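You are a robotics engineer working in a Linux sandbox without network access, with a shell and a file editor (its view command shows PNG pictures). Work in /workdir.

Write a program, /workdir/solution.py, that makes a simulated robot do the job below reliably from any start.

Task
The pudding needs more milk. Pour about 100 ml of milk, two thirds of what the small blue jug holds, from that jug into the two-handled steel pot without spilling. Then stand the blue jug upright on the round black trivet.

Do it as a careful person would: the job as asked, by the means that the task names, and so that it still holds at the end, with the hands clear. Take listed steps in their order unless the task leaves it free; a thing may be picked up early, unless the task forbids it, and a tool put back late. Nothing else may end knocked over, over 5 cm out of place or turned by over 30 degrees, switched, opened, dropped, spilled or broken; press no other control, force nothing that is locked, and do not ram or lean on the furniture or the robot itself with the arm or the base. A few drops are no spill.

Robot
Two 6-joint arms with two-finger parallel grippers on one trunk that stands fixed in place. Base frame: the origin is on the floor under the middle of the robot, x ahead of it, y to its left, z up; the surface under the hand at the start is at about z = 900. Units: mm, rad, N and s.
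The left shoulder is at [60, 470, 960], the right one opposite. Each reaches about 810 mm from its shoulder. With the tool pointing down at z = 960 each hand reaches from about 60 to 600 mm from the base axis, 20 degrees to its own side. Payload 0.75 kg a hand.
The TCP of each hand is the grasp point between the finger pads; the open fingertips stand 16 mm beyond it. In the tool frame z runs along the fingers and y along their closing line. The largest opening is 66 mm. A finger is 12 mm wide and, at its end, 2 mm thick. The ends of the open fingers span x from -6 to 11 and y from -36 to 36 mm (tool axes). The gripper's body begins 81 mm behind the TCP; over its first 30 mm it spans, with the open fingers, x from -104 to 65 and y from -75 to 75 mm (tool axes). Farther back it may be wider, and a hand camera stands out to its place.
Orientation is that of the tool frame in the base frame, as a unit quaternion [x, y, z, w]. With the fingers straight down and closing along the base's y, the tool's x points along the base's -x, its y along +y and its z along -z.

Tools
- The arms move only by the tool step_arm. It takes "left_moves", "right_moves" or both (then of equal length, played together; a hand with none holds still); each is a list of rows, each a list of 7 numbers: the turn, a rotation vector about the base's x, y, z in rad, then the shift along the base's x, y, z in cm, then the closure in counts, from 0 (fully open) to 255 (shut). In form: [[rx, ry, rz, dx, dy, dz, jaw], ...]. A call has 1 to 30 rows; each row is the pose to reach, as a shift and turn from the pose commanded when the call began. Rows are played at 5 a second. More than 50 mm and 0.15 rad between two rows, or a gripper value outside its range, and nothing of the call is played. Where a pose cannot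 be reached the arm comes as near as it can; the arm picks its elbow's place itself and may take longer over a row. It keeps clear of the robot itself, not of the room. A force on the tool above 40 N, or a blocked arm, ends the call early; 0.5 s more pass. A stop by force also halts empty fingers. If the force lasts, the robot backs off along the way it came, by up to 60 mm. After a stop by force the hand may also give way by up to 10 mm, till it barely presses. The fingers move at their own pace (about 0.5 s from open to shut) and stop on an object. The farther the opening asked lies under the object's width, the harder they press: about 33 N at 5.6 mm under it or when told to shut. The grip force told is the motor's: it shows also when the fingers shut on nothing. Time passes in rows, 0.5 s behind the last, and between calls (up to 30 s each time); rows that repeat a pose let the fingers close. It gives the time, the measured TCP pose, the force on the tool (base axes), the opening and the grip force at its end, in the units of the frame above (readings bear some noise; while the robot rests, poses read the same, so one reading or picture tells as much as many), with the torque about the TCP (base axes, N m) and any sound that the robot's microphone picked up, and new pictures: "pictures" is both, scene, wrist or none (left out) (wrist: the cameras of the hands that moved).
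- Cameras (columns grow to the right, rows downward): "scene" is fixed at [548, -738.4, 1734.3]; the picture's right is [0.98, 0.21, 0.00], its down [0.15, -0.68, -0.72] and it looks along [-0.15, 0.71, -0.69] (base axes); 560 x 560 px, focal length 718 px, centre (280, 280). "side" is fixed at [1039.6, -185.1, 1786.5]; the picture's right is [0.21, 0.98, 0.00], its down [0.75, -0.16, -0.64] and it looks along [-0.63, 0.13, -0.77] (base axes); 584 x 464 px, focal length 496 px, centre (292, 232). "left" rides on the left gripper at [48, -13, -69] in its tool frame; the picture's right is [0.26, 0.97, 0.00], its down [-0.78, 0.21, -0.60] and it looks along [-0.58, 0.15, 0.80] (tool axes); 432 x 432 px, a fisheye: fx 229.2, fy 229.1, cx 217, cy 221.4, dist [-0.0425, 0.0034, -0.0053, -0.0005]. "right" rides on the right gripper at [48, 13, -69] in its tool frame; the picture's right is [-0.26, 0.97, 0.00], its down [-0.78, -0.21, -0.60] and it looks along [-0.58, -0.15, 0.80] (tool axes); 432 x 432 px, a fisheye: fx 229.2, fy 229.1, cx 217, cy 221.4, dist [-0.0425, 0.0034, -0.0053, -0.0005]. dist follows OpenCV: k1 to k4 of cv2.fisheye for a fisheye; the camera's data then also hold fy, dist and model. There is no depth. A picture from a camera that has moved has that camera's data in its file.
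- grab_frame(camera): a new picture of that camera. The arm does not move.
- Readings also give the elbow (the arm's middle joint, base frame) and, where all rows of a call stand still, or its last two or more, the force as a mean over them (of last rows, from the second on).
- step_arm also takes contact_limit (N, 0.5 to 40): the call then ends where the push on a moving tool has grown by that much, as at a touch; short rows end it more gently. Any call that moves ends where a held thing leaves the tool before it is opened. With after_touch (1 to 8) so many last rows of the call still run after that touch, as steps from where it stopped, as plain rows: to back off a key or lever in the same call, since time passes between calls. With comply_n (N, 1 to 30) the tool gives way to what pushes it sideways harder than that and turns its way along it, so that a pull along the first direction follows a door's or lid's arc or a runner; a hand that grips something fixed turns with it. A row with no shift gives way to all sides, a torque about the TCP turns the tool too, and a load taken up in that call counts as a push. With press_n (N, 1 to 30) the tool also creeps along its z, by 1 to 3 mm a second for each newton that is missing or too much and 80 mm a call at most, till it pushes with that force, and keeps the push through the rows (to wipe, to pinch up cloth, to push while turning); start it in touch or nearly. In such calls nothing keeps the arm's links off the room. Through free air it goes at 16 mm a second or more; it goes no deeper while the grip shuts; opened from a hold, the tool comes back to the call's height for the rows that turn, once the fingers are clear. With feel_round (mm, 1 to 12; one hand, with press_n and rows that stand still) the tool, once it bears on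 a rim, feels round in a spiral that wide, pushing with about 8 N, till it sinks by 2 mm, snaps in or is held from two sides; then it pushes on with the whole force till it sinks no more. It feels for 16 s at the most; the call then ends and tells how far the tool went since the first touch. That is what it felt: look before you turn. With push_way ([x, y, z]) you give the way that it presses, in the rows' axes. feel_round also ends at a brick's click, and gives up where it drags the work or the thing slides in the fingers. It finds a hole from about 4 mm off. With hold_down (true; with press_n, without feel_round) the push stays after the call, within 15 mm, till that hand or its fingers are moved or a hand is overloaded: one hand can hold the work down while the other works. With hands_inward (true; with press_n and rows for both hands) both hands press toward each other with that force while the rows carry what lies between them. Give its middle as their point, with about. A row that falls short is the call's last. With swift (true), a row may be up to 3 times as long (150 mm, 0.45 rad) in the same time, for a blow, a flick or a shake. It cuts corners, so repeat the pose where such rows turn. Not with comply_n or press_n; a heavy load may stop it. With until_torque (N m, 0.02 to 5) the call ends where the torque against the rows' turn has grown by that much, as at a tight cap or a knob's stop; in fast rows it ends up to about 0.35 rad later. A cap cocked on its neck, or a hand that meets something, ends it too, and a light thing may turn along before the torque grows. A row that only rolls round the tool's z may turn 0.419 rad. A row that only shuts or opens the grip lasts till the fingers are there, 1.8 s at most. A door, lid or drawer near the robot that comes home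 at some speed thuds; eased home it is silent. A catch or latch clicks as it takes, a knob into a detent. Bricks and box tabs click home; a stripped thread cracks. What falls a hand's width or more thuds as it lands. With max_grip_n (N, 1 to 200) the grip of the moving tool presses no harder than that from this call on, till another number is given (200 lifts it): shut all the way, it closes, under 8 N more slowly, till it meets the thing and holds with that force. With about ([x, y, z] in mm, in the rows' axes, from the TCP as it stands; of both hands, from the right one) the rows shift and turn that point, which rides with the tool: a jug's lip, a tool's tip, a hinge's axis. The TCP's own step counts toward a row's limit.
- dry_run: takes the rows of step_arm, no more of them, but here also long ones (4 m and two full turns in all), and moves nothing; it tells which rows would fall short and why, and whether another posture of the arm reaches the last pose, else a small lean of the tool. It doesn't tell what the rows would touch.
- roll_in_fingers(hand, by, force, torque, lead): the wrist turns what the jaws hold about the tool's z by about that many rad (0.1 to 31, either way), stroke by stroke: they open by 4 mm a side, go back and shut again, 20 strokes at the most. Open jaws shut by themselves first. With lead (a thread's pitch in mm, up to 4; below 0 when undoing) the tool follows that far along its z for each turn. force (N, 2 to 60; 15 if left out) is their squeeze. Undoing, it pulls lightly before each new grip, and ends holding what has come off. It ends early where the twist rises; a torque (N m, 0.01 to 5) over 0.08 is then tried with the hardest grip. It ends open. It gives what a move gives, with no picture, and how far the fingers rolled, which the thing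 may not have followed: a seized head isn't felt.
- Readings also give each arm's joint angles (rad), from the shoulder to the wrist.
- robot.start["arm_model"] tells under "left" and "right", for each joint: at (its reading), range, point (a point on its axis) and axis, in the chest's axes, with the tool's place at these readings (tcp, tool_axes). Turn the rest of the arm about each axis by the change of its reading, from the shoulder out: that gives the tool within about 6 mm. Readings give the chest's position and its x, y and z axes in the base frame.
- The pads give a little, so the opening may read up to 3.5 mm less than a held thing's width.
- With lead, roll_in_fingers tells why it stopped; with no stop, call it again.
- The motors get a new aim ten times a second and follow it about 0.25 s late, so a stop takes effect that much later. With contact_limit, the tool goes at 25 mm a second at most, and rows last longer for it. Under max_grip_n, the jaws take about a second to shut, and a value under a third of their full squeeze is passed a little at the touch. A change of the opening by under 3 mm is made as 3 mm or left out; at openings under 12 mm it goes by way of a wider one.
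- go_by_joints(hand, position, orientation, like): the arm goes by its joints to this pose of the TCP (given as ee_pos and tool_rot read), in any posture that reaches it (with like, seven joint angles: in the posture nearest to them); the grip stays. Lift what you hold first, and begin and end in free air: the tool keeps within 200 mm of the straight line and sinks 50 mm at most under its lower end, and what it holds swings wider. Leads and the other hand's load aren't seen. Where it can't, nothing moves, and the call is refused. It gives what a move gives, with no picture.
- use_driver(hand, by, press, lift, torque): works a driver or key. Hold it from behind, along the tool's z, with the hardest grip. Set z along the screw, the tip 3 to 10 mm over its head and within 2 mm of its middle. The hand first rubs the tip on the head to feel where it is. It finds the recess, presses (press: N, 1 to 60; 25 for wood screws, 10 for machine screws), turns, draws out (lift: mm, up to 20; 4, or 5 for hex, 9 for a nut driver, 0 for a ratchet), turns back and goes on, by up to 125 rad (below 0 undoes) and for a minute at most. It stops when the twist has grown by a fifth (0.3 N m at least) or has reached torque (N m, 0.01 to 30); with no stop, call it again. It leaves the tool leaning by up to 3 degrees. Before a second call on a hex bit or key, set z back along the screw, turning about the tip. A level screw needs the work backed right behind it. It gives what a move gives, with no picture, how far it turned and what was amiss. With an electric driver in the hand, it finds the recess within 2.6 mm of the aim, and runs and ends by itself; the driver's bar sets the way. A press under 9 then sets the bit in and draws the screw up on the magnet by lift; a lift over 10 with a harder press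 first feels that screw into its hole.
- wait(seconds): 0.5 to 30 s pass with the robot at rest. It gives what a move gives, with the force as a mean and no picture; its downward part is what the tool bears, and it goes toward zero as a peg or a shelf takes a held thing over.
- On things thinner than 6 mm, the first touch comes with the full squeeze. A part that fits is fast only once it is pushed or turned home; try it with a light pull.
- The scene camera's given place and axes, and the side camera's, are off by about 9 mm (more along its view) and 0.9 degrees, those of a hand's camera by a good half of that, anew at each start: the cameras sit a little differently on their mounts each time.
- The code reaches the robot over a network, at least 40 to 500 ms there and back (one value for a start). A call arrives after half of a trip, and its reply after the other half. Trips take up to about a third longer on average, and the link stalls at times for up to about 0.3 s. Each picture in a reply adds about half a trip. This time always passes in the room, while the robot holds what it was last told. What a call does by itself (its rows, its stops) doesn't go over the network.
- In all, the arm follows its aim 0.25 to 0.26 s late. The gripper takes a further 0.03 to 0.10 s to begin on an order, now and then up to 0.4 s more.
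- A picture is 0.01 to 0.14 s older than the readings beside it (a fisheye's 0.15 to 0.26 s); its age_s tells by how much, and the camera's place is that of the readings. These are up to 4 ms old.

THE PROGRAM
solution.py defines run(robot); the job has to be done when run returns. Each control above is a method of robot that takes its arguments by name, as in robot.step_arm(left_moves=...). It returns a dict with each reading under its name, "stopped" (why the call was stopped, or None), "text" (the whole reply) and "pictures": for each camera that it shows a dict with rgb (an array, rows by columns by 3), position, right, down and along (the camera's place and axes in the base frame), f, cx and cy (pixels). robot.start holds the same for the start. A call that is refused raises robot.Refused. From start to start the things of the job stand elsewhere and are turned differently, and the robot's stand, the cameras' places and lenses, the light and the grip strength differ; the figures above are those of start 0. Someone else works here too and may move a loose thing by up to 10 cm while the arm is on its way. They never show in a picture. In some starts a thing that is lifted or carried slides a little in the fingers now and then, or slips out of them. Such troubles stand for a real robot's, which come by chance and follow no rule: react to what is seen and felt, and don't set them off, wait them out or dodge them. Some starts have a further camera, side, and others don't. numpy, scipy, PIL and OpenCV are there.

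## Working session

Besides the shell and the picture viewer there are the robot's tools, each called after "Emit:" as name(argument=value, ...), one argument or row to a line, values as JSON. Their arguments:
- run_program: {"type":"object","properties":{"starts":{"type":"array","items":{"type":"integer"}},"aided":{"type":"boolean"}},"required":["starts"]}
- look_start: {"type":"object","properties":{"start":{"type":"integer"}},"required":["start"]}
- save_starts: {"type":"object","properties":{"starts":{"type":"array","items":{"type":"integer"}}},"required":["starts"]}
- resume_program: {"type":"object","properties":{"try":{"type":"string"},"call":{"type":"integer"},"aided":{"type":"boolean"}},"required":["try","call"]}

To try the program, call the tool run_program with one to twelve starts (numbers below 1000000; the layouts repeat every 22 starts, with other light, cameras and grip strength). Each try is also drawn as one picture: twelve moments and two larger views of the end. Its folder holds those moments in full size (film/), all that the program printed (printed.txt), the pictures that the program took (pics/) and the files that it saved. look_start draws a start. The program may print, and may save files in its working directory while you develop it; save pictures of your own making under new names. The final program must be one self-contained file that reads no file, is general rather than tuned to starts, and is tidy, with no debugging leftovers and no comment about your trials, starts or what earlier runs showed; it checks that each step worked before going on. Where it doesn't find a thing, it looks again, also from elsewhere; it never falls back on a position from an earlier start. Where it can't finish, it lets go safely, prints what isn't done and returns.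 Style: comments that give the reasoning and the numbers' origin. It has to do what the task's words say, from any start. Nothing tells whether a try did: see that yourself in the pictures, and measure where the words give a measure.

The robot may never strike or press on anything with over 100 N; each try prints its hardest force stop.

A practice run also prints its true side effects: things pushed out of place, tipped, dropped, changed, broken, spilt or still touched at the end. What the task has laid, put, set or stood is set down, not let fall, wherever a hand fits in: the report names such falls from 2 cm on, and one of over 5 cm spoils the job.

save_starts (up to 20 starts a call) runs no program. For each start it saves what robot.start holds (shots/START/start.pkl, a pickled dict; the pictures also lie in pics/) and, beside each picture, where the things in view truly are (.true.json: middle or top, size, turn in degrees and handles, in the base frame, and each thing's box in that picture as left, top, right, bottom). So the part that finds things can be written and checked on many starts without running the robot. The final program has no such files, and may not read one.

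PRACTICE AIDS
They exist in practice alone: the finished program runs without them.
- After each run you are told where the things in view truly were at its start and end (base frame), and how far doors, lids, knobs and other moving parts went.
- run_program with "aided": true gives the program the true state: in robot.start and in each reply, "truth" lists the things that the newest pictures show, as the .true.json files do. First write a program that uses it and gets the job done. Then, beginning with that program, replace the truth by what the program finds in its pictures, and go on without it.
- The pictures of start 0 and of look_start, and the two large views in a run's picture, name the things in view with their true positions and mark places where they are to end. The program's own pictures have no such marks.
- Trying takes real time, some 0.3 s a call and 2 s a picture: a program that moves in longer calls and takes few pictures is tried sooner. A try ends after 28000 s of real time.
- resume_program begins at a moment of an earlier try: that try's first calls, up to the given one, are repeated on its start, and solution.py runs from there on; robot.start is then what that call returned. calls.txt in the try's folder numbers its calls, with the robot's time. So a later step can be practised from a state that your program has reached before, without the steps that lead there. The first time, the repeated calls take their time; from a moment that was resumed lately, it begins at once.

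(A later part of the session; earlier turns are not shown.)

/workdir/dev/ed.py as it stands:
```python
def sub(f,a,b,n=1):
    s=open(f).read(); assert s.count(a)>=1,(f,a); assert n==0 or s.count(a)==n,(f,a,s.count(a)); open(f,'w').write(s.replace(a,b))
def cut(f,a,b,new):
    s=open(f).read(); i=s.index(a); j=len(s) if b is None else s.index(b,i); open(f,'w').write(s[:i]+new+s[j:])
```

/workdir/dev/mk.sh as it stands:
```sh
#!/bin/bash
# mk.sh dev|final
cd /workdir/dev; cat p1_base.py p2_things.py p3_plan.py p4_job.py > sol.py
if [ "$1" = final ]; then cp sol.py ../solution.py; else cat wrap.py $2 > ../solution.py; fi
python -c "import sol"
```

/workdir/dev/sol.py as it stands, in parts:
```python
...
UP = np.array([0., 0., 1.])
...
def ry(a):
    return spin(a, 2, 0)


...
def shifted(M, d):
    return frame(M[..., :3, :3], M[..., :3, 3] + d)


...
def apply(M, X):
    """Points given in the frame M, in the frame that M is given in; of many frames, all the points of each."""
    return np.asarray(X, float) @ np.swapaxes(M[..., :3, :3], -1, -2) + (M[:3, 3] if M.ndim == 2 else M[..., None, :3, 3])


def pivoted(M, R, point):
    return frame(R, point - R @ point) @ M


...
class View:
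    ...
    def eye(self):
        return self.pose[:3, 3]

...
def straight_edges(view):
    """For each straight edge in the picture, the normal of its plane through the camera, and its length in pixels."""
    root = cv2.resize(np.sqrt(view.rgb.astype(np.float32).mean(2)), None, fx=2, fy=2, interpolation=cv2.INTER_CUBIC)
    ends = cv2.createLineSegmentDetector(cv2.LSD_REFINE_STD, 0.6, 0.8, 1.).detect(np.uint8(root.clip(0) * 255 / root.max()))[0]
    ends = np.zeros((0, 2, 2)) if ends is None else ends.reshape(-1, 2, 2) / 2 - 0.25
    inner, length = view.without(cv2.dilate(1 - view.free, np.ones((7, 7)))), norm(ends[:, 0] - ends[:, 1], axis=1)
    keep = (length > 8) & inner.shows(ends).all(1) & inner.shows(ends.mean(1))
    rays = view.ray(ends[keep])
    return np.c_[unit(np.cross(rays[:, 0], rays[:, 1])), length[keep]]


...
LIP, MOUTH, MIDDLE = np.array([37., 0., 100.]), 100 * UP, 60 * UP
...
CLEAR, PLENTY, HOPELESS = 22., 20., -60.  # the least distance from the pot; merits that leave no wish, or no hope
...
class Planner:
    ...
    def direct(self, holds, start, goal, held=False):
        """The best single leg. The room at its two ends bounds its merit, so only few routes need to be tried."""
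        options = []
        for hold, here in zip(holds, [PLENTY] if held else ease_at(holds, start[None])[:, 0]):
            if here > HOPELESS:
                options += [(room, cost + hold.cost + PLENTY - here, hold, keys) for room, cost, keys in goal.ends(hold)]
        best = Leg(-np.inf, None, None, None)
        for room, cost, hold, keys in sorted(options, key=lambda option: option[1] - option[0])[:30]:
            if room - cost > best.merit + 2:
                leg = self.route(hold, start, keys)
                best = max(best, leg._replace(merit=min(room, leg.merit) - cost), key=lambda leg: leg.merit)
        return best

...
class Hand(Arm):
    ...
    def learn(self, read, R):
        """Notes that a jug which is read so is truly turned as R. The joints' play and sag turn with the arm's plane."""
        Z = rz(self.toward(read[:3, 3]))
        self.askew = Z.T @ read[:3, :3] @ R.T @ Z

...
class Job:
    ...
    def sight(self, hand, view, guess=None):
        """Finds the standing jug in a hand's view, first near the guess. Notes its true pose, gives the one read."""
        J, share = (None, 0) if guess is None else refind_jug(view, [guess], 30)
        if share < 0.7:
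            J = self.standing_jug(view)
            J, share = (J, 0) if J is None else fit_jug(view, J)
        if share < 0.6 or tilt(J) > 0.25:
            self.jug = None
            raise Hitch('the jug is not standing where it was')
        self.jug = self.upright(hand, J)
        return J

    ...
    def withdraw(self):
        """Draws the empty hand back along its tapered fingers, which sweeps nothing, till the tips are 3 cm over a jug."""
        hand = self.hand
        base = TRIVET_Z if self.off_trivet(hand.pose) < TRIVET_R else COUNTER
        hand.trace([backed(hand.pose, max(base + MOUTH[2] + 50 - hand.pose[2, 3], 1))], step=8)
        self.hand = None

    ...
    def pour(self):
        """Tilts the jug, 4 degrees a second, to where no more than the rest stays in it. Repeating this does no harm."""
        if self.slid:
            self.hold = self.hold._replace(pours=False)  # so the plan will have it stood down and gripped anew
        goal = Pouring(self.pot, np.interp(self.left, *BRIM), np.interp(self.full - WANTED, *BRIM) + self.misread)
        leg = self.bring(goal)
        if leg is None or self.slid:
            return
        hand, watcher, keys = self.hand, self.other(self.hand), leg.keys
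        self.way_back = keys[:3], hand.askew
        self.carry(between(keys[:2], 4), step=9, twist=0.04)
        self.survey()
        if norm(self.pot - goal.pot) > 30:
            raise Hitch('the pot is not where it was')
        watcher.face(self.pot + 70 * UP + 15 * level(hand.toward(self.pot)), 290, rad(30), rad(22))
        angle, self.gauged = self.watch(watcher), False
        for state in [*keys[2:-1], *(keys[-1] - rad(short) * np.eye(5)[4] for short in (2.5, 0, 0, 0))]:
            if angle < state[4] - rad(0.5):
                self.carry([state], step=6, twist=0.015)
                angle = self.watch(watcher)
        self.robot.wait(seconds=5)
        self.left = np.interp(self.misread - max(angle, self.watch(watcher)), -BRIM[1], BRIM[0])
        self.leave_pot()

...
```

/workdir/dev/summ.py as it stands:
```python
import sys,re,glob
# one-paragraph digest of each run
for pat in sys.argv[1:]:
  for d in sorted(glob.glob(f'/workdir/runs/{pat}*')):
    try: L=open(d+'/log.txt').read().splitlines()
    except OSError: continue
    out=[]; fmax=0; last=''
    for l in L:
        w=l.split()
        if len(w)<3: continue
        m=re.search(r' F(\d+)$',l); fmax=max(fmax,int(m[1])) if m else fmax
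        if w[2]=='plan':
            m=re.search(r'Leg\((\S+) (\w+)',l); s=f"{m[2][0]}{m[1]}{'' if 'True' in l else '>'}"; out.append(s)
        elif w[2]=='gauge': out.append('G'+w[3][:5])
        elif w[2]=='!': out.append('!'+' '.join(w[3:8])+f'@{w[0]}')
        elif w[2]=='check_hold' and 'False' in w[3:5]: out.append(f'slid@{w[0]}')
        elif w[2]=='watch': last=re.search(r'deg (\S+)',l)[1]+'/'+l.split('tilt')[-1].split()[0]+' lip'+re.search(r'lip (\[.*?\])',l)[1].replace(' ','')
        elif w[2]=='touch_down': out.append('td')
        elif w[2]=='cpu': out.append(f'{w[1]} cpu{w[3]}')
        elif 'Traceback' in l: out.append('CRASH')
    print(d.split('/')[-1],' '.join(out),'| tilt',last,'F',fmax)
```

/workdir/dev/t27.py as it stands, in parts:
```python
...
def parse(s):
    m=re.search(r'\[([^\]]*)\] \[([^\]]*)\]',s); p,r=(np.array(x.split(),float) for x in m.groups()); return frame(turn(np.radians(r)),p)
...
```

Emit:
run_program(
  starts=[33,3,51,30],
  aided=true,
)

```text
start 33: the program ran to its end; ended at 374 s after 287 calls; force stops 0; side effects: none; picture: runs/023_start33/film.png
truly, at the start (base frame, mm): milk jug middle [299.0, 29.0, 950.0], turned -82.0 degrees; steel pot middle [528.0, -118.0, 951.0], turned 95.0 degrees; trivet top [544.0, 201.0, 918.0], turned -12.0 degrees; ramekin middle [597.0, -525.0, 932.0], turned -53.0 degrees; ramekin middle [597.0, -395.0, 932.0], turned -90.0 degrees; ramekin middle [597.0, -655.0, 932.0], turned -16.0 degrees; oven temperature dial middle [535.0, 481.0, 808.0], turned to 0.0 degrees (shut 0.0, open 260.0); front right knob middle [643.0, 567.0, 921.0], turned to 0.0 degrees (shut 0.0, open 160.0); trivet middle [544.0, 201.0, 909.0], turned -12.0 degrees; wooden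 tray middle [662.0, -525.0, 931.0], turned -90.0 degrees; back right knob middle [643.0, 620.0, 921.0], turned to 0.0 degrees (shut 0.0, open 160.0)
truly, at the end (base frame, mm): milk jug middle [553.0, 185.0, 968.0], turned -49.0 degrees; steel pot middle [528.0, -118.0, 951.0], turned 95.0 degrees; ramekin middle [597.0, -525.0, 932.0], turned -53.0 degrees; ramekin middle [597.0, -395.0, 932.0], turned -90.0 degrees; ramekin middle [597.0, -655.0, 932.0], turned -16.0 degrees; oven temperature dial middle [535.0, 481.0, 808.0], turned to 0.0 degrees (shut 0.0, open 260.0); front right knob middle [643.0, 567.0, 921.0], turned to 0.0 degrees (shut 0.0, open 160.0); trivet middle [544.0, 201.0, 909.0], turned -12.0 degrees; wooden tray middle [662.0, -525.0, 931.0], turned -90.0 degrees
truly, parts that move: oven temperature dial turns from 0 (shut) to 260 (open) degrees: 0 at the start, 0 to 0 on the way, 0 at the end; front right knob turns from 0 (shut) to 160 (open) degrees: 0 at the start, 0 to 0 on the way, 0 at the end; back right knob turns from 0 (shut) to 160 (open) degrees: 0 at the start, 0 to 0 on the way, 0 at the end; top baking drawer unit drawer slides from 0 (shut) to 470 (open) mm: 0 at the start, 0 to 0 on the way, 0 at the end; second baking drawer unit drawer slides from 0 (shut) to 470 (open) mm: 0 at the start, 0 to 0 on the way, 0 at the end; kitchen scale tare button slides from 0 (shut) to 2 (open) mm: -0 at the start, -0 to -0 on the way, -0 at the end; back left knob turns from 0 (shut) to 160 (open) degrees: 0 at the start, 0 to 0 on the way, 0 at the end
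Done: about 99 of 100 ml are poured.
Done: the jug stands on the trivet.

start 3: the program ran to its end; ended at 316 s after 201 calls; force stops 0; side effects: none; picture: runs/023_start3/film.png
truly, at the start (base frame, mm): milk jug middle [287.0, 252.0, 950.0], turned 76.0 degrees; steel pot middle [524.0, -60.0, 951.0], turned 94.0 degrees; trivet top [550.0, 282.0, 918.0], turned 115.0 degrees; ramekin middle [597.0, -475.0, 932.0], turned -53.0 degrees; trivet middle [550.0, 282.0, 909.0], turned 115.0 degrees; ramekin middle [597.0, -345.0, 932.0], turned -90.0 degrees; ramekin middle [597.0, -605.0, 932.0], turned -16.0 degrees; wooden tray middle [662.0, -475.0, 931.0], turned -90.0 degrees
truly, at the end (base frame, mm): milk jug middle [556.0, 275.0, 968.0], turned -19.0 degrees; steel pot middle [524.0, -60.0, 951.0], turned 94.0 degrees; ramekin middle [597.0, -475.0, 932.0], turned -53.0 degrees; ramekin middle [597.0, -345.0, 932.0], turned -90.0 degrees; ramekin middle [597.0, -605.0, 932.0], turned -16.0 degrees; trivet middle [550.0, 282.0, 909.0], turned 115.0 degrees; oven temperature dial middle [535.0, 531.0, 808.0], turned to 0.0 degrees (shut 0.0, open 260.0); wooden tray middle [662.0, -475.0, 931.0], turned -90.0 degrees; front right knob middle [643.0, 617.0, 921.0], turned to 0.0 degrees (shut 0.0, open 160.0)
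truly, parts that move: top baking drawer unit drawer slides from 0 (shut) to 470 (open) mm: 0 at the start, 0 to 0 on the way, 0 at the end; oven temperature dial turns from 0 (shut) to 260 (open) degrees: 0 at the start, 0 to 0 on the way, 0 at the end; front right knob turns from 0 (shut) to 160 (open) degrees: 0 at the start, 0 to 0 on the way, 0 at the end; second baking drawer unit drawer slides from 0 (shut) to 470 (open) mm: 0 at the start, 0 to 0 on the way, 0 at the end; kitchen scale tare button slides from 0 (shut) to 2 (open) mm: -0 at the start, -0 to -0 on the way, -0 at the end; back right knob turns from 0 (shut) to 160 (open) degrees: 0 at the start, 0 to 0 on the way, 0 at the end
Done: about 99 of 100 ml are poured.
Done: the jug stands on the trivet.

start 51: the program ran to its end; ended at 590 s after 385 calls; force stops 0; side effects: none; picture: runs/023_start51/film.png
truly, at the start (base frame, mm): milk jug middle [445.0, 123.0, 950.0], turned -103.0 degrees; steel pot middle [580.0, -120.0, 951.0], turned -90.0 degrees; trivet top [665.0, 193.0, 918.0], turned -87.0 degrees; ramekin middle [647.0, -445.0, 932.0], turned -90.0 degrees; ramekin middle [647.0, -575.0, 932.0], turned -53.0 degrees
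truly, at the end (base frame, mm): milk jug middle [655.0, 194.0, 968.0], turned -21.0 degrees; steel pot middle [580.0, -120.0, 951.0], turned -90.0 degrees; trivet top [665.0, 193.0, 918.0], turned -87.0 degrees; ramekin middle [647.0, -445.0, 932.0], turned -90.0 degrees; ramekin middle [647.0, -575.0, 932.0], turned -53.0 degrees
truly, parts that move: top baking drawer unit drawer slides from 0 (shut) to 470 (open) mm: 0 at the start, 0 to 0 on the way, 0 at the end; oven temperature dial turns from 0 (shut) to 260 (open) degrees: 0 at the start, 0 to 0 on the way, 0 at the end; front right knob turns from 0 (shut) to 160 (open) degrees: 0 at the start, 0 to 0 on the way, 0 at the end; second baking drawer unit drawer slides from 0 (shut) to 470 (open) mm: 0 at the start, 0 to 0 on the way, 0 at the end; kitchen scale tare button slides from 0 (shut) to 2 (open) mm: -0 at the start, -0 to -0 on the way, -0 at the end; back right knob turns from 0 (shut) to 160 (open) degrees: 0 at the start, 0 to 0 on the way, 0 at the end; back left knob turns from 0 (shut) to 160 (open) degrees: 0 at the start, 0 to 0 on the way, 0 at the end; front left knob turns from 0 (shut) to 160 (open) degrees: 0 at the start, 0 to 0 on the way, 0 at the end
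Done: about 93 of 100 ml are poured.
Done: the jug stands on the trivet.

start 30: the program ran to its end; ended at 324 s after 190 calls; force stops 0; side effects: none; picture: runs/023_start30/film.png
truly, at the start (base frame, mm): milk jug middle [295.0, -27.0, 950.0], turned 177.0 degrees; steel pot middle [530.0, -120.0, 951.0], turned -90.0 degrees; trivet top [550.0, 195.0, 918.0], turned 18.0 degrees; ramekin middle [597.0, -445.0, 932.0], turned -90.0 degrees; ramekin middle [597.0, -575.0, 932.0], turned -53.0 degrees; trivet middle [550.0, 195.0, 909.0], turned 18.0 degrees; ramekin middle [597.0, -705.0, 932.0], turned -16.0 degrees; wooden tray middle [662.0, -575.0, 931.0], turned -90.0 degrees
truly, at the end (base frame, mm): milk jug middle [563.0, 181.0, 968.0], turned -31.0 degrees; steel pot middle [530.0, -120.0, 951.0], turned -90.0 degrees; ramekin middle [597.0, -445.0, 932.0], turned -90.0 degrees; ramekin middle [597.0, -575.0, 932.0], turned -53.0 degrees; front right knob middle [643.0, 517.0, 921.0], turned to 0.0 degrees (shut 0.0, open 160.0); back right knob middle [643.0, 570.0, 921.0], turned to 0.0 degrees (shut 0.0, open 160.0); back left knob middle [643.0, 623.0, 921.0], turned to 0.0 degrees (shut 0.0, open 160.0)
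truly, parts that move: front right knob turns from 0 (shut) to 160 (open) degrees: 0 at the start, 0 to 0 on the way, 0 at the end; back right knob turns from 0 (shut) to 160 (open) degrees: 0 at the start, 0 to 0 on the way, 0 at the end; back left knob turns from 0 (shut) to 160 (open) degrees: 0 at the start, 0 to 0 on the way, 0 at the end; top baking drawer unit drawer slides from 0 (shut) to 470 (open) mm: 0 at the start, 0 to 0 on the way, 0 at the end; second baking drawer unit drawer slides from 0 (shut) to 470 (open) mm: 0 at the start, 0 to 0 on the way, 0 at the end; kitchen scale tare button slides from 0 (shut) to 2 (open) mm: -0 at the start, -0 to -0 on the way, -0 at the end; front left knob turns from 0 (shut) to 160 (open) degrees: 0 at the start, 0 to 0 on the way, 0 at the end; oven temperature dial turns from 0 (shut) to 260 (open) degrees: 0 at the start, 0 to 0 on the way, 0 at the end
Done: about 96 of 100 ml are poured.
Done: the jug stands on the trivet.
```

```bash
cd /workdir/dev; python summ.py 023
```

```text
023_start3 GNone G155.5 l20> l20> td r19 r19 r18> td G56.12 l12 l15 td 316s cpu24 | tilt 70.8/70 lip[-16.-10.62.] F 25
023_start30 G142.7 r19> r20> td r15 r16 r16> td G46.58 l9 l15 td 324s cpu29 | tilt 75.5/75 lip[-17.-8.65.] F 28
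023_start33 G148.1 r13> r20> td r4> r14> td r4 r13 r12> td G49.15 r9> r19> td l-14 l13 td 374s cpu37 | tilt 73.0/72 lip[-1.-17.64.] F 31
023_start51 G151.1 l16> l19> slid@32 td l19> l19> td l19> l20> slid@116 td r20 r20 r20> td G58.11 l19> l19> td l-38 l-32 slid@293 td l-40 l-34 slid@326 td l-40 l-39 td 590s cpu37 | tilt 71.6/71 lip[-13.-16.67.] F 31
```

View /workdir/runs/023_start51/film.png

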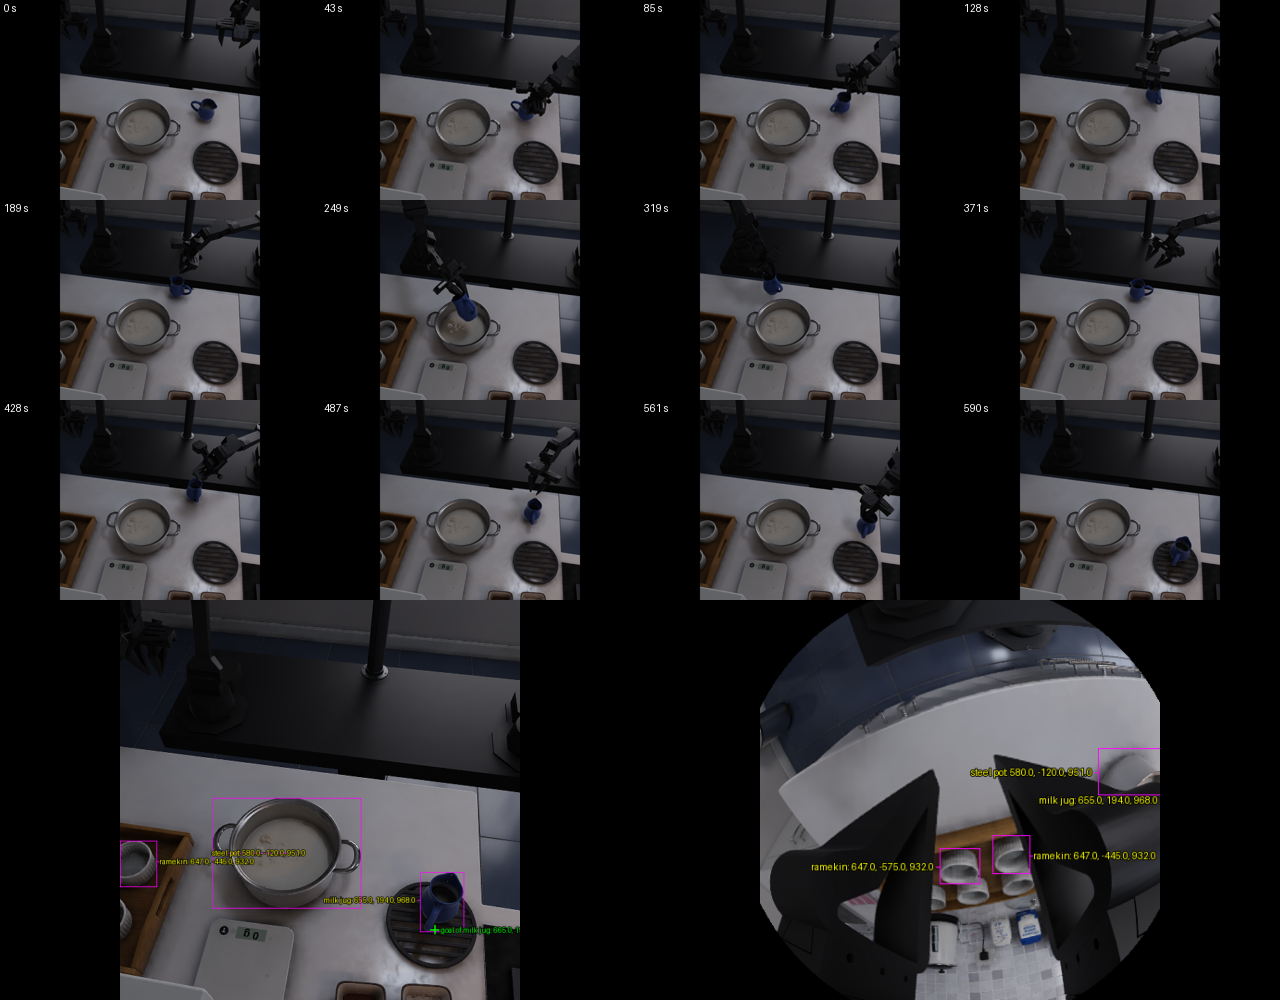

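```bash
cd /workdir/dev; python - <<'E'
from ed import *
sub('p1_base.py','''    return np.asarray(X, float) @ np.swapaxes(M[..., :3, :3], -1, -2) + (M[:3, 3] if M.ndim == 2 else M[..., None, :3, 3])
''','''    origin = M[:3, 3] if M.ndim == 2 else M[..., None, :3, 3]
    return np.asarray(X, float) @ np.swapaxes(M[..., :3, :3], -1, -2) + origin
''')
sub('p1_base.py','''    ends = cv2.createLineSegmentDetector(cv2.LSD_REFINE_STD, 0.6, 0.8, 1.).detect(np.uint8(root.clip(0) * 255 / root.max()))[0]
''','''    detector = cv2.createLineSegmentDetector(cv2.LSD_REFINE_STD, 0.6, 0.8, 1.)
    ends = detector.detect(np.uint8(root.clip(0) * 255 / root.max()))[0]
''')
sub('p3_plan.py','''                options += [(room, cost + hold.cost + PLENTY - here, hold, keys) for room, cost, keys in goal.ends(hold)]
''','''                extra = hold.cost + PLENTY - here
                options += [(room, cost + extra, hold, keys) for room, cost, keys in goal.ends(hold)]
''')
sub('p4_job.py','''        """Notes that a jug which is read so is truly turned as R. The joints' play and sag turn with the arm's plane."""
''','''        """Notes that a jug which is read so is truly turned as R. Play and sag turn with the arm's plane."""
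''')
sub('p4_job.py','''        if share < 0.7:
            guesses = [shifted(J @ pivoted(np.eye(4), ry(a), MOUTH), -d * UP) for a in (0, -0.25, 0.25) for d in (0, 15)]
''','''        if share < 0.7:  # it may have swung between the pads, or sunk
            swung = [J @ pivoted(np.eye(4), ry(angle), MOUTH) for angle in (0, -0.25, 0.25)]
            guesses = [shifted(M, -depth * UP) for M in swung for depth in (0, 15)]
''')
sub('p4_job.py','''        """Draws the empty hand back along its tapered fingers, which sweeps nothing, till the tips are 3 cm over a jug."""
''','''        """Draws the empty hand back along its fingers, which sweeps nothing, till the tips are 3 cm over a jug."""
''')
sub('p4_job.py','''        """Tilts the jug, 4 degrees a second, to where no more than the rest stays in it. Repeating this does no harm."""
''','''        """Tilts the jug, 4 degrees a second, to where only the rest stays in it. Repeating this does no harm."""
''')
E
./mk.sh dev; awk 'length>120{print FILENAME": "FNR": "length}' sol.py
python - <<'E'
import ast,re,collections
src=open('/workdir/dev/sol.py').read(); t=ast.parse(src)
defs=collections.Counter(); uses=collections.Counter()
for n in ast.walk(t):
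    if isinstance(n,(ast.FunctionDef,ast.ClassDef)): defs[n.name]+=1
    elif isinstance(n,ast.Name): (defs if isinstance(n.ctx,ast.Store) else uses)[n.id]+=1
    elif isinstance(n,ast.Attribute): (defs if isinstance(n.ctx,ast.Store) else uses)[n.attr]+=1
    elif isinstance(n,ast.arg): defs[n.arg]+=1
    elif isinstance(n,ast.alias): defs[n.asname or n.name]+=1
print([d for d in defs if not uses[d]])
# per-function unused locals/args
for f in ast.walk(t):
    if isinstance(f,ast.FunctionDef):
        st={n.id for n in ast.walk(f) if isinstance(n,ast.Name) and isinstance(n.ctx,ast.Store)}|{a.arg for a in f.args.args}
        ld={n.id for n in ast.walk(f) if isinstance(n,ast.Name) and isinstance(n.ctx,ast.Load)}
        u=st-ld-{'_','self'}
        if u: print(f.name,u)
E
grep -n -i -E "start |trial|tried|run |runs |earlier|practice|truth|debug|measured" sol.py
```

```text
['run', '_']
130:STICK = np.array([3, 15, 6, 4.5, 5.5, 4]) * 1e-3  # measured: how far friction leaves each joint behind its aim
235:        """Runs through joint angles, one set a row. The sag changes on the way, so it is read anew in between."""
394:    The plane of an edge that runs along an axis holds that axis. Other edges lose weight as the tolerance
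415:# A finger in the tool frame, y counted outward from its pad, as measured in the hands' pictures:
671:    order 2 takes how much more they run along the ring than across it."""
839:        offset = offset + 280 * max(self.first - rad(4) - angle, 0)  # 5 mm a degree nearer while nothing can run yet
880:        """The best way from start to the keys of end: turning either way round, bowed toward the shoulder or not.
889:            middle = (start + keys[0]) / 2
899:                # A tight spot at the start is the same for all routes; only what is tighter still counts.
906:        """The best single leg. The room at its two ends bounds its merit, so only few routes need to be tried."""
940:# From the jug's shape: the ml under each level, and the tilt at which it runs over with so many ml in it.
1024:        self.misread = 0.  # by how much the tilt was overrated in an earlier pour
```

```bash
cd /workdir/dev; ./mk.sh final; wc -l ../solution.py; md5sum ../solution.py; grep -n -E "open\(|pickle|import " ../solution.py
```

```text
1443 ../solution.py
813a814172051146f8315e318b740d1d  ../solution.py
12:import copy
13:import itertools
14:from collections import namedtuple
16:import cv2
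17:import numpy as np
18:from scipy.interpolate import CubicSpline
19:from scipy.ndimage import map_coordinates
20:from scipy.spatial.transform import Rotation
```

Emit:
run_program(
  starts=[120,121,122,123,124,125,126,127,128,129,130,131],
  aided=false,
)

```text
start 120: the program ran to its end; ended at 200 s after 130 calls; force stops 0; side effects: none; picture: runs/024_start120/film.png
truly, at the start (base frame, mm): milk jug middle [340.0, 128.0, 950.0], turned -122.0 degrees; steel pot middle [530.0, -20.0, 951.0], turned -90.0 degrees; trivet top [578.0, 297.0, 918.0], turned -59.0 degrees; ramekin middle [597.0, -475.0, 932.0], turned -53.0 degrees; ramekin middle [597.0, -345.0, 932.0], turned -90.0 degrees; ramekin middle [597.0, -605.0, 932.0], turned -16.0 degrees; trivet middle [578.0, 297.0, 909.0], turned -59.0 degrees; wooden tray middle [662.0, -475.0, 931.0], turned -90.0 degrees
truly, at the end (base frame, mm): milk jug middle [583.0, 284.0, 968.0], turned -50.0 degrees; steel pot middle [530.0, -20.0, 951.0], turned -90.0 degrees; trivet top [578.0, 297.0, 918.0], turned -59.0 degrees; ramekin middle [597.0, -475.0, 932.0], turned -53.0 degrees; ramekin middle [597.0, -345.0, 932.0], turned -90.0 degrees; ramekin middle [597.0, -605.0, 932.0], turned -16.0 degrees; trivet middle [578.0, 297.0, 909.0], turned -59.0 degrees; oven temperature dial middle [535.0, 531.0, 808.0], turned to 0.0 degrees (shut 0.0, open 260.0); front right knob middle [643.0, 617.0, 921.0], turned to 0.0 degrees (shut 0.0, open 160.0); wooden tray middle [662.0, -475.0, 931.0], turned -90.0 degrees
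truly, parts that move: top baking drawer unit drawer slides from 0 (shut) to 470 (open) mm: 0 at the start, 0 to 0 on the way, 0 at the end; oven temperature dial turns from 0 (shut) to 260 (open) degrees: 0 at the start, 0 to 0 on the way, 0 at the end; front right knob turns from 0 (shut) to 160 (open) degrees: 0 at the start, 0 to 0 on the way, 0 at the end; second baking drawer unit drawer slides from 0 (shut) to 470 (open) mm: 0 at the start, 0 to 0 on the way, 0 at the end; kitchen scale tare button slides from 0 (shut) to 2 (open) mm: -0 at the start, -0 to -0 on the way, -0 at the end; back right knob turns from 0 (shut) to 160 (open) degrees: 0 at the start, 0 to 0 on the way, 0 at the end; back left knob turns from 0 (shut) to 160 (open) degrees: 0 at the start, 0 to 0 on the way, 0 at the end; front left knob turns from 0 (shut) to 160 (open) degrees: 0 at the start, 0 to 0 on the way, 0 at the end
Done: about 100 of 100 ml are poured.
Done: the jug stands on the trivet.

start 121: the program ran to its end; ended at 420 s after 274 calls; force stops 0; side effects: none; picture: runs/024_start121/film.png
truly, at the start (base frame, mm): milk jug middle [299.0, 29.0, 950.0], turned -82.0 degrees; steel pot middle [528.0, -118.0, 951.0], turned 95.0 degrees; trivet top [544.0, 201.0, 918.0], turned -12.0 degrees; trivet middle [544.0, 201.0, 909.0], turned -12.0 degrees; ramekin middle [597.0, -525.0, 932.0], turned -53.0 degrees; ramekin middle [597.0, -395.0, 932.0], turned -90.0 degrees; ramekin middle [597.0, -655.0, 932.0], turned -16.0 degrees; wooden tray middle [662.0, -525.0, 931.0], turned -90.0 degrees
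truly, at the end (base frame, mm): milk jug middle [531.0, 210.0, 968.0], turned 131.0 degrees; steel pot middle [528.0, -118.0, 951.0], turned 95.0 degrees; ramekin middle [597.0, -525.0, 932.0], turned -53.0 degrees; ramekin middle [597.0, -395.0, 932.0], turned -90.0 degrees; ramekin middle [597.0, -655.0, 932.0], turned -16.0 degrees; wooden tray middle [662.0, -525.0, 931.0], turned -90.0 degrees; trivet middle [544.0, 201.0, 909.0], turned -12.0 degrees
truly, parts that move: top baking drawer unit drawer slides from 0 (shut) to 470 (open) mm: 0 at the start, 0 to 0 on the way, 0 at the end; front right knob turns from 0 (shut) to 160 (open) degrees: 0 at the start, 0 to 0 on the way, 0 at the end; second baking drawer unit drawer slides from 0 (shut) to 470 (open) mm: 0 at the start, 0 to 0 on the way, 0 at the end; kitchen scale tare button slides from 0 (shut) to 2 (open) mm: -0 at the start, -0 to -0 on the way, -0 at the end; oven temperature dial turns from 0 (shut) to 260 (open) degrees: 0 at the start, 0 to 0 on the way, 0 at the end; back right knob turns from 0 (shut) to 160 (open) degrees: 0 at the start, 0 to 0 on the way, 0 at the end
Done: about 101 of 100 ml are poured.
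Done: the jug stands on the trivet.

start 122: the program ran to its end; ended at 360 s after 233 calls; force stops 0; side effects: none; picture: runs/024_start122/film.png
truly, at the start (base frame, mm): milk jug middle [377.0, 150.0, 950.0], turned -86.0 degrees; steel pot middle [532.0, -85.0, 951.0], turned 89.0 degrees; trivet top [605.0, 209.0, 918.0], turned -94.0 degrees; ramekin middle [597.0, -445.0, 932.0], turned -90.0 degrees; ramekin middle [597.0, -575.0, 932.0], turned -53.0 degrees; trivet middle [605.0, 209.0, 909.0], turned -94.0 degrees; ramekin middle [597.0, -705.0, 932.0], turned -16.0 degrees; wooden tray middle [662.0, -575.0, 931.0], turned -90.0 degrees
truly, at the end (base frame, mm): milk jug middle [592.0, 218.0, 968.0], turned -15.0 degrees; steel pot middle [532.0, -85.0, 951.0], turned 89.0 degrees; trivet top [605.0, 209.0, 918.0], turned -94.0 degrees; ramekin middle [597.0, -445.0, 932.0], turned -90.0 degrees; ramekin middle [597.0, -575.0, 932.0], turned -53.0 degrees; oven temperature dial middle [535.0, 431.0, 808.0], turned to 0.0 degrees (shut 0.0, open 260.0)
truly, parts that move: top baking drawer unit drawer slides from 0 (shut) to 470 (open) mm: 0 at the start, 0 to 0 on the way, 0 at the end; oven temperature dial turns from 0 (shut) to 260 (open) degrees: 0 at the start, 0 to 0 on the way, 0 at the end; front right knob turns from 0 (shut) to 160 (open) degrees: 0 at the start, 0 to 0 on the way, 0 at the end; back right knob turns from 0 (shut) to 160 (open) degrees: 0 at the start, 0 to 0 on the way, 0 at the end; second baking drawer unit drawer slides from 0 (shut) to 470 (open) mm: 0 at the start, 0 to 0 on the way, 0 at the end; kitchen scale tare button slides from 0 (shut) to 2 (open) mm: -0 at the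 start, -0 to -0 on the way, -0 at the end; back left knob turns from 0 (shut) to 160 (open) degrees: 0 at the start, 0 to 0 on the way, 0 at the end
Done: about 104 of 100 ml are poured.
Done: the jug stands on the trivet.

start 123: the program ran to its end; ended at 414 s after 248 calls; force stops 0; side effects: none; picture: runs/024_start123/film.png
truly, at the start (base frame, mm): milk jug middle [404.0, 173.0, 950.0], turned -144.0 degrees; steel pot middle [580.0, -70.0, 951.0], turned -90.0 degrees; trivet top [642.0, 197.0, 918.0], turned -94.0 degrees; ramekin middle [647.0, -525.0, 932.0], turned -53.0 degrees; ramekin middle [647.0, -395.0, 932.0], turned -90.0 degrees
truly, at the end (base frame, mm): milk jug middle [650.0, 187.0, 968.0], turned -20.0 degrees; steel pot middle [580.0, -70.0, 951.0], turned -90.0 degrees; trivet top [642.0, 197.0, 918.0], turned -94.0 degrees; ramekin middle [647.0, -525.0, 932.0], turned -53.0 degrees; ramekin middle [647.0, -395.0, 932.0], turned -90.0 degrees
truly, parts that move: top baking drawer unit drawer slides from 0 (shut) to 470 (open) mm: 0 at the start, 0 to 0 on the way, 0 at the end; oven temperature dial turns from 0 (shut) to 260 (open) degrees: 0 at the start, 0 to 0 on the way, 0 at the end; second baking drawer unit drawer slides from 0 (shut) to 470 (open) mm: 0 at the start, 0 to 0 on the way, 0 at the end; kitchen scale tare button slides from 0 (shut) to 2 (open) mm: -0 at the start, -0 to -0 on the way, -0 at the end; front right knob turns from 0 (shut) to 160 (open) degrees: 0 at the start, 0 to 0 on the way, 0 at the end; back right knob turns from 0 (shut) to 160 (open) degrees: 0 at the start, 0 to 0 on the way, 0 at the end; back left knob turns from 0 (shut) to 160 (open)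 degrees: 0 at the start, 0 to 0 on the way, 0 at the end
Done: about 94 of 100 ml are poured.
Done: the jug stands on the trivet.

start 124: the program ran to its end; ended at 373 s after 207 calls; force stops 0; side effects: none; picture: runs/024_start124/film.png
truly, at the start (base frame, mm): milk jug middle [345.0, 129.0, 950.0], turned -84.0 degrees; steel pot middle [530.0, -120.0, 951.0], turned -90.0 degrees; trivet top [556.0, 227.0, 918.0], turned -90.0 degrees; ramekin middle [597.0, -445.0, 932.0], turned -90.0 degrees; ramekin middle [597.0, -575.0, 932.0], turned -53.0 degrees; trivet middle [556.0, 227.0, 909.0], turned -90.0 degrees; ramekin middle [597.0, -705.0, 932.0], turned -16.0 degrees; wooden tray middle [662.0, -575.0, 931.0], turned -90.0 degrees
truly, at the end (base frame, mm): milk jug middle [565.0, 222.0, 968.0], turned 3.0 degrees; steel pot middle [530.0, -120.0, 951.0], turned -90.0 degrees; trivet top [556.0, 227.0, 918.0], turned -90.0 degrees; ramekin middle [597.0, -445.0, 932.0], turned -90.0 degrees; ramekin middle [597.0, -575.0, 932.0], turned -53.0 degrees; front right knob middle [643.0, 517.0, 921.0], turned to 0.0 degrees (shut 0.0, open 160.0); oven temperature dial middle [535.0, 431.0, 808.0], turned to 0.0 degrees (shut 0.0, open 260.0); back right knob middle [643.0, 570.0, 921.0], turned to 0.0 degrees (shut 0.0, open 160.0); trivet middle [556.0, 227.0, 909.0], turned -90.0 degrees
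truly, parts that move: top baking drawer unit drawer slides from 0 (shut) to 470 (open) mm: 0 at the start, 0 to 0 on the way, 0 at the end; oven temperature dial turns from 0 (shut) to 260 (open) degrees: 0 at the start, 0 to 0 on the way, 0 at the end; front right knob turns from 0 (shut) to 160 (open) degrees: 0 at the start, 0 to 0 on the way, 0 at the end; back right knob turns from 0 (shut) to 160 (open) degrees: 0 at the start, 0 to 0 on the way, 0 at the end; back left knob turns from 0 (shut) to 160 (open) degrees: 0 at the start, 0 to 0 on the way, 0 at the end; second baking drawer unit drawer slides from 0 (shut) to 470 (open) mm: 0 at the start, 0 to 0 on the way, 0 at the end; kitchen scale tare button slides from 0 (shut) to 2 (open) mm: -0 at the start, -0 to -0 on the way, -0 at the end; front left knob turns from 0 (shut) to 160 (open) degrees: 0 at the start, 0 to 0 on the way, 0 at the end
Hitch: stopped in row 2 (left hand): the held thing left the tool; the commanded pose is now the measured one.
Hitch: the jug has slipped out of the fingers.
Done: about 97 of 100 ml are poured.
Done: the jug stands on the trivet.

start 125: the program ran to its end; ended at 150 s after 89 calls; force stops 0; side effects: none; picture: runs/024_start125/film.png
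truly, at the start (base frame, mm): milk jug middle [370.0, 233.0, 950.0], turned -103.0 degrees; steel pot middle [530.0, -20.0, 951.0], turned -90.0 degrees; trivet top [598.0, 275.0, 918.0], turned 97.0 degrees; ramekin middle [597.0, -475.0, 932.0], turned -53.0 degrees; ramekin middle [597.0, -345.0, 932.0], turned -90.0 degrees; ramekin middle [597.0, -605.0, 932.0], turned -16.0 degrees; trivet middle [598.0, 275.0, 909.0], turned 97.0 degrees; wooden tray middle [662.0, -475.0, 931.0], turned -90.0 degrees
truly, at the end (base frame, mm): milk jug middle [593.0, 273.0, 968.0], turned -29.0 degrees; steel pot middle [530.0, -20.0, 951.0], turned -90.0 degrees; trivet top [598.0, 275.0, 918.0], turned 97.0 degrees; ramekin middle [597.0, -475.0, 932.0], turned -53.0 degrees; ramekin middle [597.0, -345.0, 932.0], turned -90.0 degrees; ramekin middle [597.0, -605.0, 932.0], turned -16.0 degrees; trivet middle [598.0, 275.0, 909.0], turned 97.0 degrees; front right knob middle [643.0, 617.0, 921.0], turned to 0.0 degrees (shut 0.0, open 160.0); wooden tray middle [662.0, -475.0, 931.0], turned -90.0 degrees
truly, parts that move: top baking drawer unit drawer slides from 0 (shut) to 470 (open) mm: 0 at the start, 0 to 0 on the way, 0 at the end; oven temperature dial turns from 0 (shut) to 260 (open) degrees: 0 at the start, 0 to 0 on the way, 0 at the end; front right knob turns from 0 (shut) to 160 (open) degrees: 0 at the start, 0 to 0 on the way, 0 at the end; second baking drawer unit drawer slides from 0 (shut) to 470 (open) mm: 0 at the start, 0 to 0 on the way, 0 at the end; kitchen scale tare button slides from 0 (shut) to 2 (open) mm: -0 at the start, -0 to -0 on the way, -0 at the end; back right knob turns from 0 (shut) to 160 (open) degrees: 0 at the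 start, 0 to 0 on the way, 0 at the end; back left knob turns from 0 (shut) to 160 (open) degrees: 0 at the start, 0 to 0 on the way, 0 at the end
Done: about 99 of 100 ml are poured.
Done: the jug stands on the trivet.

start 126: the program ran to its end; ended at 323 s after 197 calls; force stops 0; side effects: none; picture: runs/024_start126/film.png
truly, at the start (base frame, mm): milk jug middle [306.0, 164.0, 950.0], turned -72.0 degrees; steel pot middle [522.0, -106.0, 951.0], turned -89.0 degrees; trivet top [512.0, 241.0, 918.0], turned -101.0 degrees; trivet middle [512.0, 241.0, 909.0], turned -101.0 degrees; ramekin middle [597.0, -525.0, 932.0], turned -53.0 degrees; ramekin middle [597.0, -395.0, 932.0], turned -90.0 degrees; ramekin middle [597.0, -655.0, 932.0], turned -16.0 degrees; wooden tray middle [662.0, -525.0, 931.0], turned -90.0 degrees
truly, at the end (base frame, mm): milk jug middle [509.0, 249.0, 968.0], turned 135.0 degrees; steel pot middle [522.0, -106.0, 951.0], turned -89.0 degrees; ramekin middle [597.0, -525.0, 932.0], turned -53.0 degrees; ramekin middle [597.0, -395.0, 932.0], turned -90.0 degrees; trivet middle [512.0, 241.0, 909.0], turned -101.0 degrees; ramekin middle [597.0, -655.0, 932.0], turned -16.0 degrees; oven temperature dial middle [535.0, 481.0, 808.0], turned to 0.0 degrees (shut 0.0, open 260.0); front right knob middle [643.0, 567.0, 921.0], turned to 0.0 degrees (shut 0.0, open 160.0); back right knob middle [643.0, 620.0, 921.0], turned to 0.0 degrees (shut 0.0, open 160.0)
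truly, parts that move: top baking drawer unit drawer slides from 0 (shut) to 470 (open) mm: 0 at the start, 0 to 0 on the way, 0 at the end; oven temperature dial turns from 0 (shut) to 260 (open) degrees: 0 at the start, 0 to 0 on the way, 0 at the end; front right knob turns from 0 (shut) to 160 (open) degrees: 0 at the start, 0 to 0 on the way, 0 at the end; back right knob turns from 0 (shut) to 160 (open) degrees: 0 at the start, 0 to 0 on the way, 0 at the end; second baking drawer unit drawer slides from 0 (shut) to 470 (open) mm: 0 at the start, 0 to 0 on the way, 0 at the end; kitchen scale tare button slides from 0 (shut) to 2 (open) mm: -0 at the start, -0 to -0 on the way, -0 at the end; back left knob turns from 0 (shut) to 160 (open) degrees: 0 at the start, 0 to 0 on the way, 0 at the end
Done: about 102 of 100 ml are poured.
Done: the jug stands on the trivet.

start 127: the program ran to its end; ended at 361 s after 242 calls; force stops 0; side effects: none; picture: runs/024_start127/film.png
truly, at the start (base frame, mm): milk jug middle [353.0, 198.0, 950.0], turned 34.0 degrees; steel pot middle [530.0, -70.0, 951.0], turned -90.0 degrees; trivet top [591.0, 221.0, 918.0], turned -61.0 degrees; ramekin middle [597.0, -525.0, 932.0], turned -53.0 degrees; ramekin middle [597.0, -395.0, 932.0], turned -90.0 degrees; ramekin middle [597.0, -655.0, 932.0], turned -16.0 degrees; trivet middle [591.0, 221.0, 909.0], turned -61.0 degrees; wooden tray middle [662.0, -525.0, 931.0], turned -90.0 degrees
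truly, at the end (base frame, mm): milk jug middle [602.0, 217.0, 968.0], turned -15.0 degrees; steel pot middle [530.0, -70.0, 951.0], turned -90.0 degrees; trivet top [591.0, 221.0, 918.0], turned -61.0 degrees; ramekin middle [597.0, -525.0, 932.0], turned -53.0 degrees; ramekin middle [597.0, -395.0, 932.0], turned -90.0 degrees; ramekin middle [597.0, -655.0, 932.0], turned -16.0 degrees
truly, parts that move: top baking drawer unit drawer slides from 0 (shut) to 470 (open) mm: 0 at the start, 0 to 0 on the way, 0 at the end; oven temperature dial turns from 0 (shut) to 260 (open) degrees: 0 at the start, 0 to 0 on the way, 0 at the end; front right knob turns from 0 (shut) to 160 (open) degrees: 0 at the start, 0 to 0 on the way, 0 at the end; second baking drawer unit drawer slides from 0 (shut) to 470 (open) mm: 0 at the start, 0 to 0 on the way, 0 at the end; kitchen scale tare button slides from 0 (shut) to 2 (open) mm: -0 at the start, -0 to -0 on the way, -0 at the end; back right knob turns from 0 (shut) to 160 (open) degrees: 0 at the start, 0 to 0 on the way, 0 at the end
Done: about 92 of 100 ml are poured.
Done: the jug stands on the trivet.

start 128: the program ran to its end; ended at 285 s after 202 calls; force stops 0; side effects: none; picture: runs/024_start128/film.png
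truly, at the start (base frame, mm): milk jug middle [370.0, 75.0, 950.0], turned -128.0 degrees; steel pot middle [580.0, -20.0, 951.0], turned -90.0 degrees; trivet top [657.0, 282.0, 918.0], turned 102.0 degrees; ramekin middle [647.0, -475.0, 932.0], turned -53.0 degrees; ramekin middle [647.0, -345.0, 932.0], turned -90.0 degrees; ramekin middle [647.0, -605.0, 932.0], turned -16.0 degrees
truly, at the end (base frame, mm): milk jug middle [641.0, 274.0, 968.0], turned -29.0 degrees; steel pot middle [580.0, -20.0, 951.0], turned -90.0 degrees; trivet top [657.0, 282.0, 918.0], turned 102.0 degrees; ramekin middle [647.0, -475.0, 932.0], turned -53.0 degrees; ramekin middle [647.0, -345.0, 932.0], turned -90.0 degrees; ramekin middle [647.0, -605.0, 932.0], turned -16.0 degrees
truly, parts that move: top baking drawer unit drawer slides from 0 (shut) to 470 (open) mm: 0 at the start, 0 to 0 on the way, 0 at the end; second baking drawer unit drawer slides from 0 (shut) to 470 (open) mm: 0 at the start, 0 to 0 on the way, 0 at the end; kitchen scale tare button slides from 0 (shut) to 2 (open) mm: -0 at the start, -0 to -0 on the way, -0 at the end; oven temperature dial turns from 0 (shut) to 260 (open) degrees: 0 at the start, 0 to 0 on the way, 0 at the end; front right knob turns from 0 (shut) to 160 (open) degrees: 0 at the start, 0 to 0 on the way, 0 at the end; back right knob turns from 0 (shut) to 160 (open) degrees: 0 at the start, 0 to 0 on the way, 0 at the end; back left knob turns from 0 (shut) to 160 (open) degrees: 0 at the start, 0 to 0 on the way, 0 at the end
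Done: about 96 of 100 ml are poured.
Done: the jug stands on the trivet.

start 129: the program ran to its end; ended at 326 s after 209 calls; force stops 0; side effects: none; picture: runs/024_start129/film.png
truly, at the start (base frame, mm): milk jug middle [289.0, 269.0, 950.0], turned 85.0 degrees; steel pot middle [530.0, -70.0, 951.0], turned -90.0 degrees; trivet top [537.0, 268.0, 918.0], turned -102.0 degrees; ramekin middle [597.0, -525.0, 932.0], turned -53.0 degrees; ramekin middle [597.0, -395.0, 932.0], turned -90.0 degrees; trivet middle [537.0, 268.0, 909.0], turned -102.0 degrees; ramekin middle [597.0, -655.0, 932.0], turned -16.0 degrees; wooden tray middle [662.0, -525.0, 931.0], turned -90.0 degrees
truly, at the end (base frame, mm): milk jug middle [540.0, 254.0, 968.0], turned -35.0 degrees; steel pot middle [530.0, -70.0, 951.0], turned -90.0 degrees; ramekin middle [597.0, -525.0, 932.0], turned -53.0 degrees; ramekin middle [597.0, -395.0, 932.0], turned -90.0 degrees; trivet middle [537.0, 268.0, 909.0], turned -102.0 degrees; ramekin middle [597.0, -655.0, 932.0], turned -16.0 degrees; front right knob middle [643.0, 567.0, 921.0], turned to 0.0 degrees (shut 0.0, open 160.0); back right knob middle [643.0, 620.0, 921.0], turned to 0.0 degrees (shut 0.0, open 160.0)
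truly, parts that move: oven temperature dial turns from 0 (shut) to 260 (open) degrees: 0 at the start, 0 to 0 on the way, 0 at the end; front right knob turns from 0 (shut) to 160 (open) degrees: 0 at the start, 0 to 0 on the way, 0 at the end; back right knob turns from 0 (shut) to 160 (open) degrees: 0 at the start, 0 to 0 on the way, 0 at the end; top baking drawer unit drawer slides from 0 (shut) to 470 (open) mm: 0 at the start, 0 to 0 on the way, 0 at the end; second baking drawer unit drawer slides from 0 (shut) to 470 (open) mm: 0 at the start, 0 to 0 on the way, 0 at the end; kitchen scale tare button slides from 0 (shut) to 2 (open) mm: -0 at the start, -0 to -0 on the way, -0 at the end; back left knob turns from 0 (shut) to 160 (open) degrees: 0 at the start, 0 to 0 on the way, 0 at the end; front left knob turns from 0 (shut) to 160 (open) degrees: 0 at the start, 0 to 0 on the way, 0 at the end
Done: about 97 of 100 ml are poured.
Done: the jug stands on the trivet.

start 130: the program ran to its end; ended at 349 s after 194 calls; force stops 0; side effects: none; picture: runs/024_start130/film.png
truly, at the start (base frame, mm): milk jug middle [366.0, 143.0, 950.0], turned 130.0 degrees; steel pot middle [530.0, -120.0, 951.0], turned -90.0 degrees; trivet top [596.0, 197.0, 918.0], turned 156.0 degrees; ramekin middle [597.0, -445.0, 932.0], turned -90.0 degrees; ramekin middle [597.0, -575.0, 932.0], turned -53.0 degrees; front right knob middle [643.0, 517.0, 921.0], turned to 0.0 degrees (shut 0.0, open 160.0); oven temperature dial middle [535.0, 431.0, 808.0], turned to 0.0 degrees (shut 0.0, open 260.0); back right knob middle [643.0, 570.0, 921.0], turned to 0.0 degrees (shut 0.0, open 160.0); back left knob middle [643.0, 623.0, 921.0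], turned to 0.0 degrees (shut 0.0, open 160.0); ramekin middle [597.0, -705.0, 932.0], turned -16.0 degrees; wooden tray middle [662.0, -575.0, 931.0], turned -90.0 degrees
truly, at the end (base frame, mm): milk jug middle [591.0, 201.0, 968.0], turned -20.0 degrees; steel pot middle [530.0, -120.0, 951.0], turned -90.0 degrees; trivet top [596.0, 197.0, 918.0], turned 156.0 degrees; ramekin middle [597.0, -445.0, 932.0], turned -90.0 degrees; ramekin middle [597.0, -575.0, 932.0], turned -53.0 degrees; front right knob middle [643.0, 517.0, 921.0], turned to 0.0 degrees (shut 0.0, open 160.0)
truly, parts that move: front right knob turns from 0 (shut) to 160 (open) degrees: 0 at the start, 0 to 0 on the way, 0 at the end; oven temperature dial turns from 0 (shut) to 260 (open) degrees: 0 at the start, 0 to 0 on the way, 0 at the end; back right knob turns from 0 (shut) to 160 (open) degrees: 0 at the start, 0 to 0 on the way, 0 at the end; back left knob turns from 0 (shut) to 160 (open) degrees: 0 at the start, 0 to 0 on the way, 0 at the end; top baking drawer unit drawer slides from 0 (shut) to 470 (open) mm: 0 at the start, 0 to 0 on the way, 0 at the end; second baking drawer unit drawer slides from 0 (shut) to 470 (open) mm: 0 at the start, 0 to 0 on the way, 0 at the end; kitchen scale tare button slides from 0 (shut) to 2 (open) mm: -0 at the start, -0 to -0 on the way, -0 at the end
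Done: about 104 of 100 ml are poured.
Done: the jug stands on the trivet.

start 131: the program ran to its end; ended at 340 s after 229 calls; force stops 0; side effects: none; picture: runs/024_start131/film.png
truly, at the start (base frame, mm): milk jug middle [342.0, 76.0, 950.0], turned -74.0 degrees; steel pot middle [530.0, -70.0, 951.0], turned -90.0 degrees; trivet top [588.0, 245.0, 918.0], turned 24.0 degrees; ramekin middle [597.0, -525.0, 932.0], turned -53.0 degrees; ramekin middle [597.0, -395.0, 932.0], turned -90.0 degrees; ramekin middle [597.0, -655.0, 932.0], turned -16.0 degrees; trivet middle [588.0, 245.0, 909.0], turned 24.0 degrees; wooden tray middle [662.0, -525.0, 931.0], turned -90.0 degrees
truly, at the end (base frame, mm): milk jug middle [600.0, 248.0, 968.0], turned 12.0 degrees; steel pot middle [530.0, -70.0, 951.0], turned -90.0 degrees; trivet top [588.0, 245.0, 918.0], turned 24.0 degrees; ramekin middle [597.0, -525.0, 932.0], turned -53.0 degrees; ramekin middle [597.0, -395.0, 932.0], turned -90.0 degrees; ramekin middle [597.0, -655.0, 932.0], turned -16.0 degrees; oven temperature dial middle [535.0, 481.0, 808.0], turned to 0.0 degrees (shut 0.0, open 260.0); front right knob middle [643.0, 567.0, 921.0], turned to 0.0 degrees (shut 0.0, open 160.0); trivet middle [588.0, 245.0, 909.0], turned 24.0 degrees; back right knob middle [643.0, 620.0, 921.0], turned to 0.0 degrees (shut 0.0, open 160.0); wooden tray middle [662.0, -525.0, 931.0], turned -90.0 degrees
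truly, parts that move: top baking drawer unit drawer slides from 0 (shut) to 470 (open) mm: 0 at the start, 0 to 0 on the way, 0 at the end; oven temperature dial turns from 0 (shut) to 260 (open) degrees: 0 at the start, 0 to 0 on the way, 0 at the end; front right knob turns from 0 (shut) to 160 (open) degrees: 0 at the start, 0 to 0 on the way, 0 at the end; back right knob turns from 0 (shut) to 160 (open) degrees: 0 at the start, 0 to 0 on the way, 0 at the end; second baking drawer unit drawer slides from 0 (shut) to 470 (open) mm: 0 at the start, 0 to 0 on the way, 0 at the end; kitchen scale tare button slides from 0 (shut) to 2 (open) mm: -0 at the start, -0 to -0 on the way, -0 at the end; back left knob turns from 0 (shut) to 160 (open) degrees: 0 at the start, 0 to 0 on the way, 0 at the end
Done: about 100 of 100 ml are poured.
Done: the jug stands on the trivet.
```

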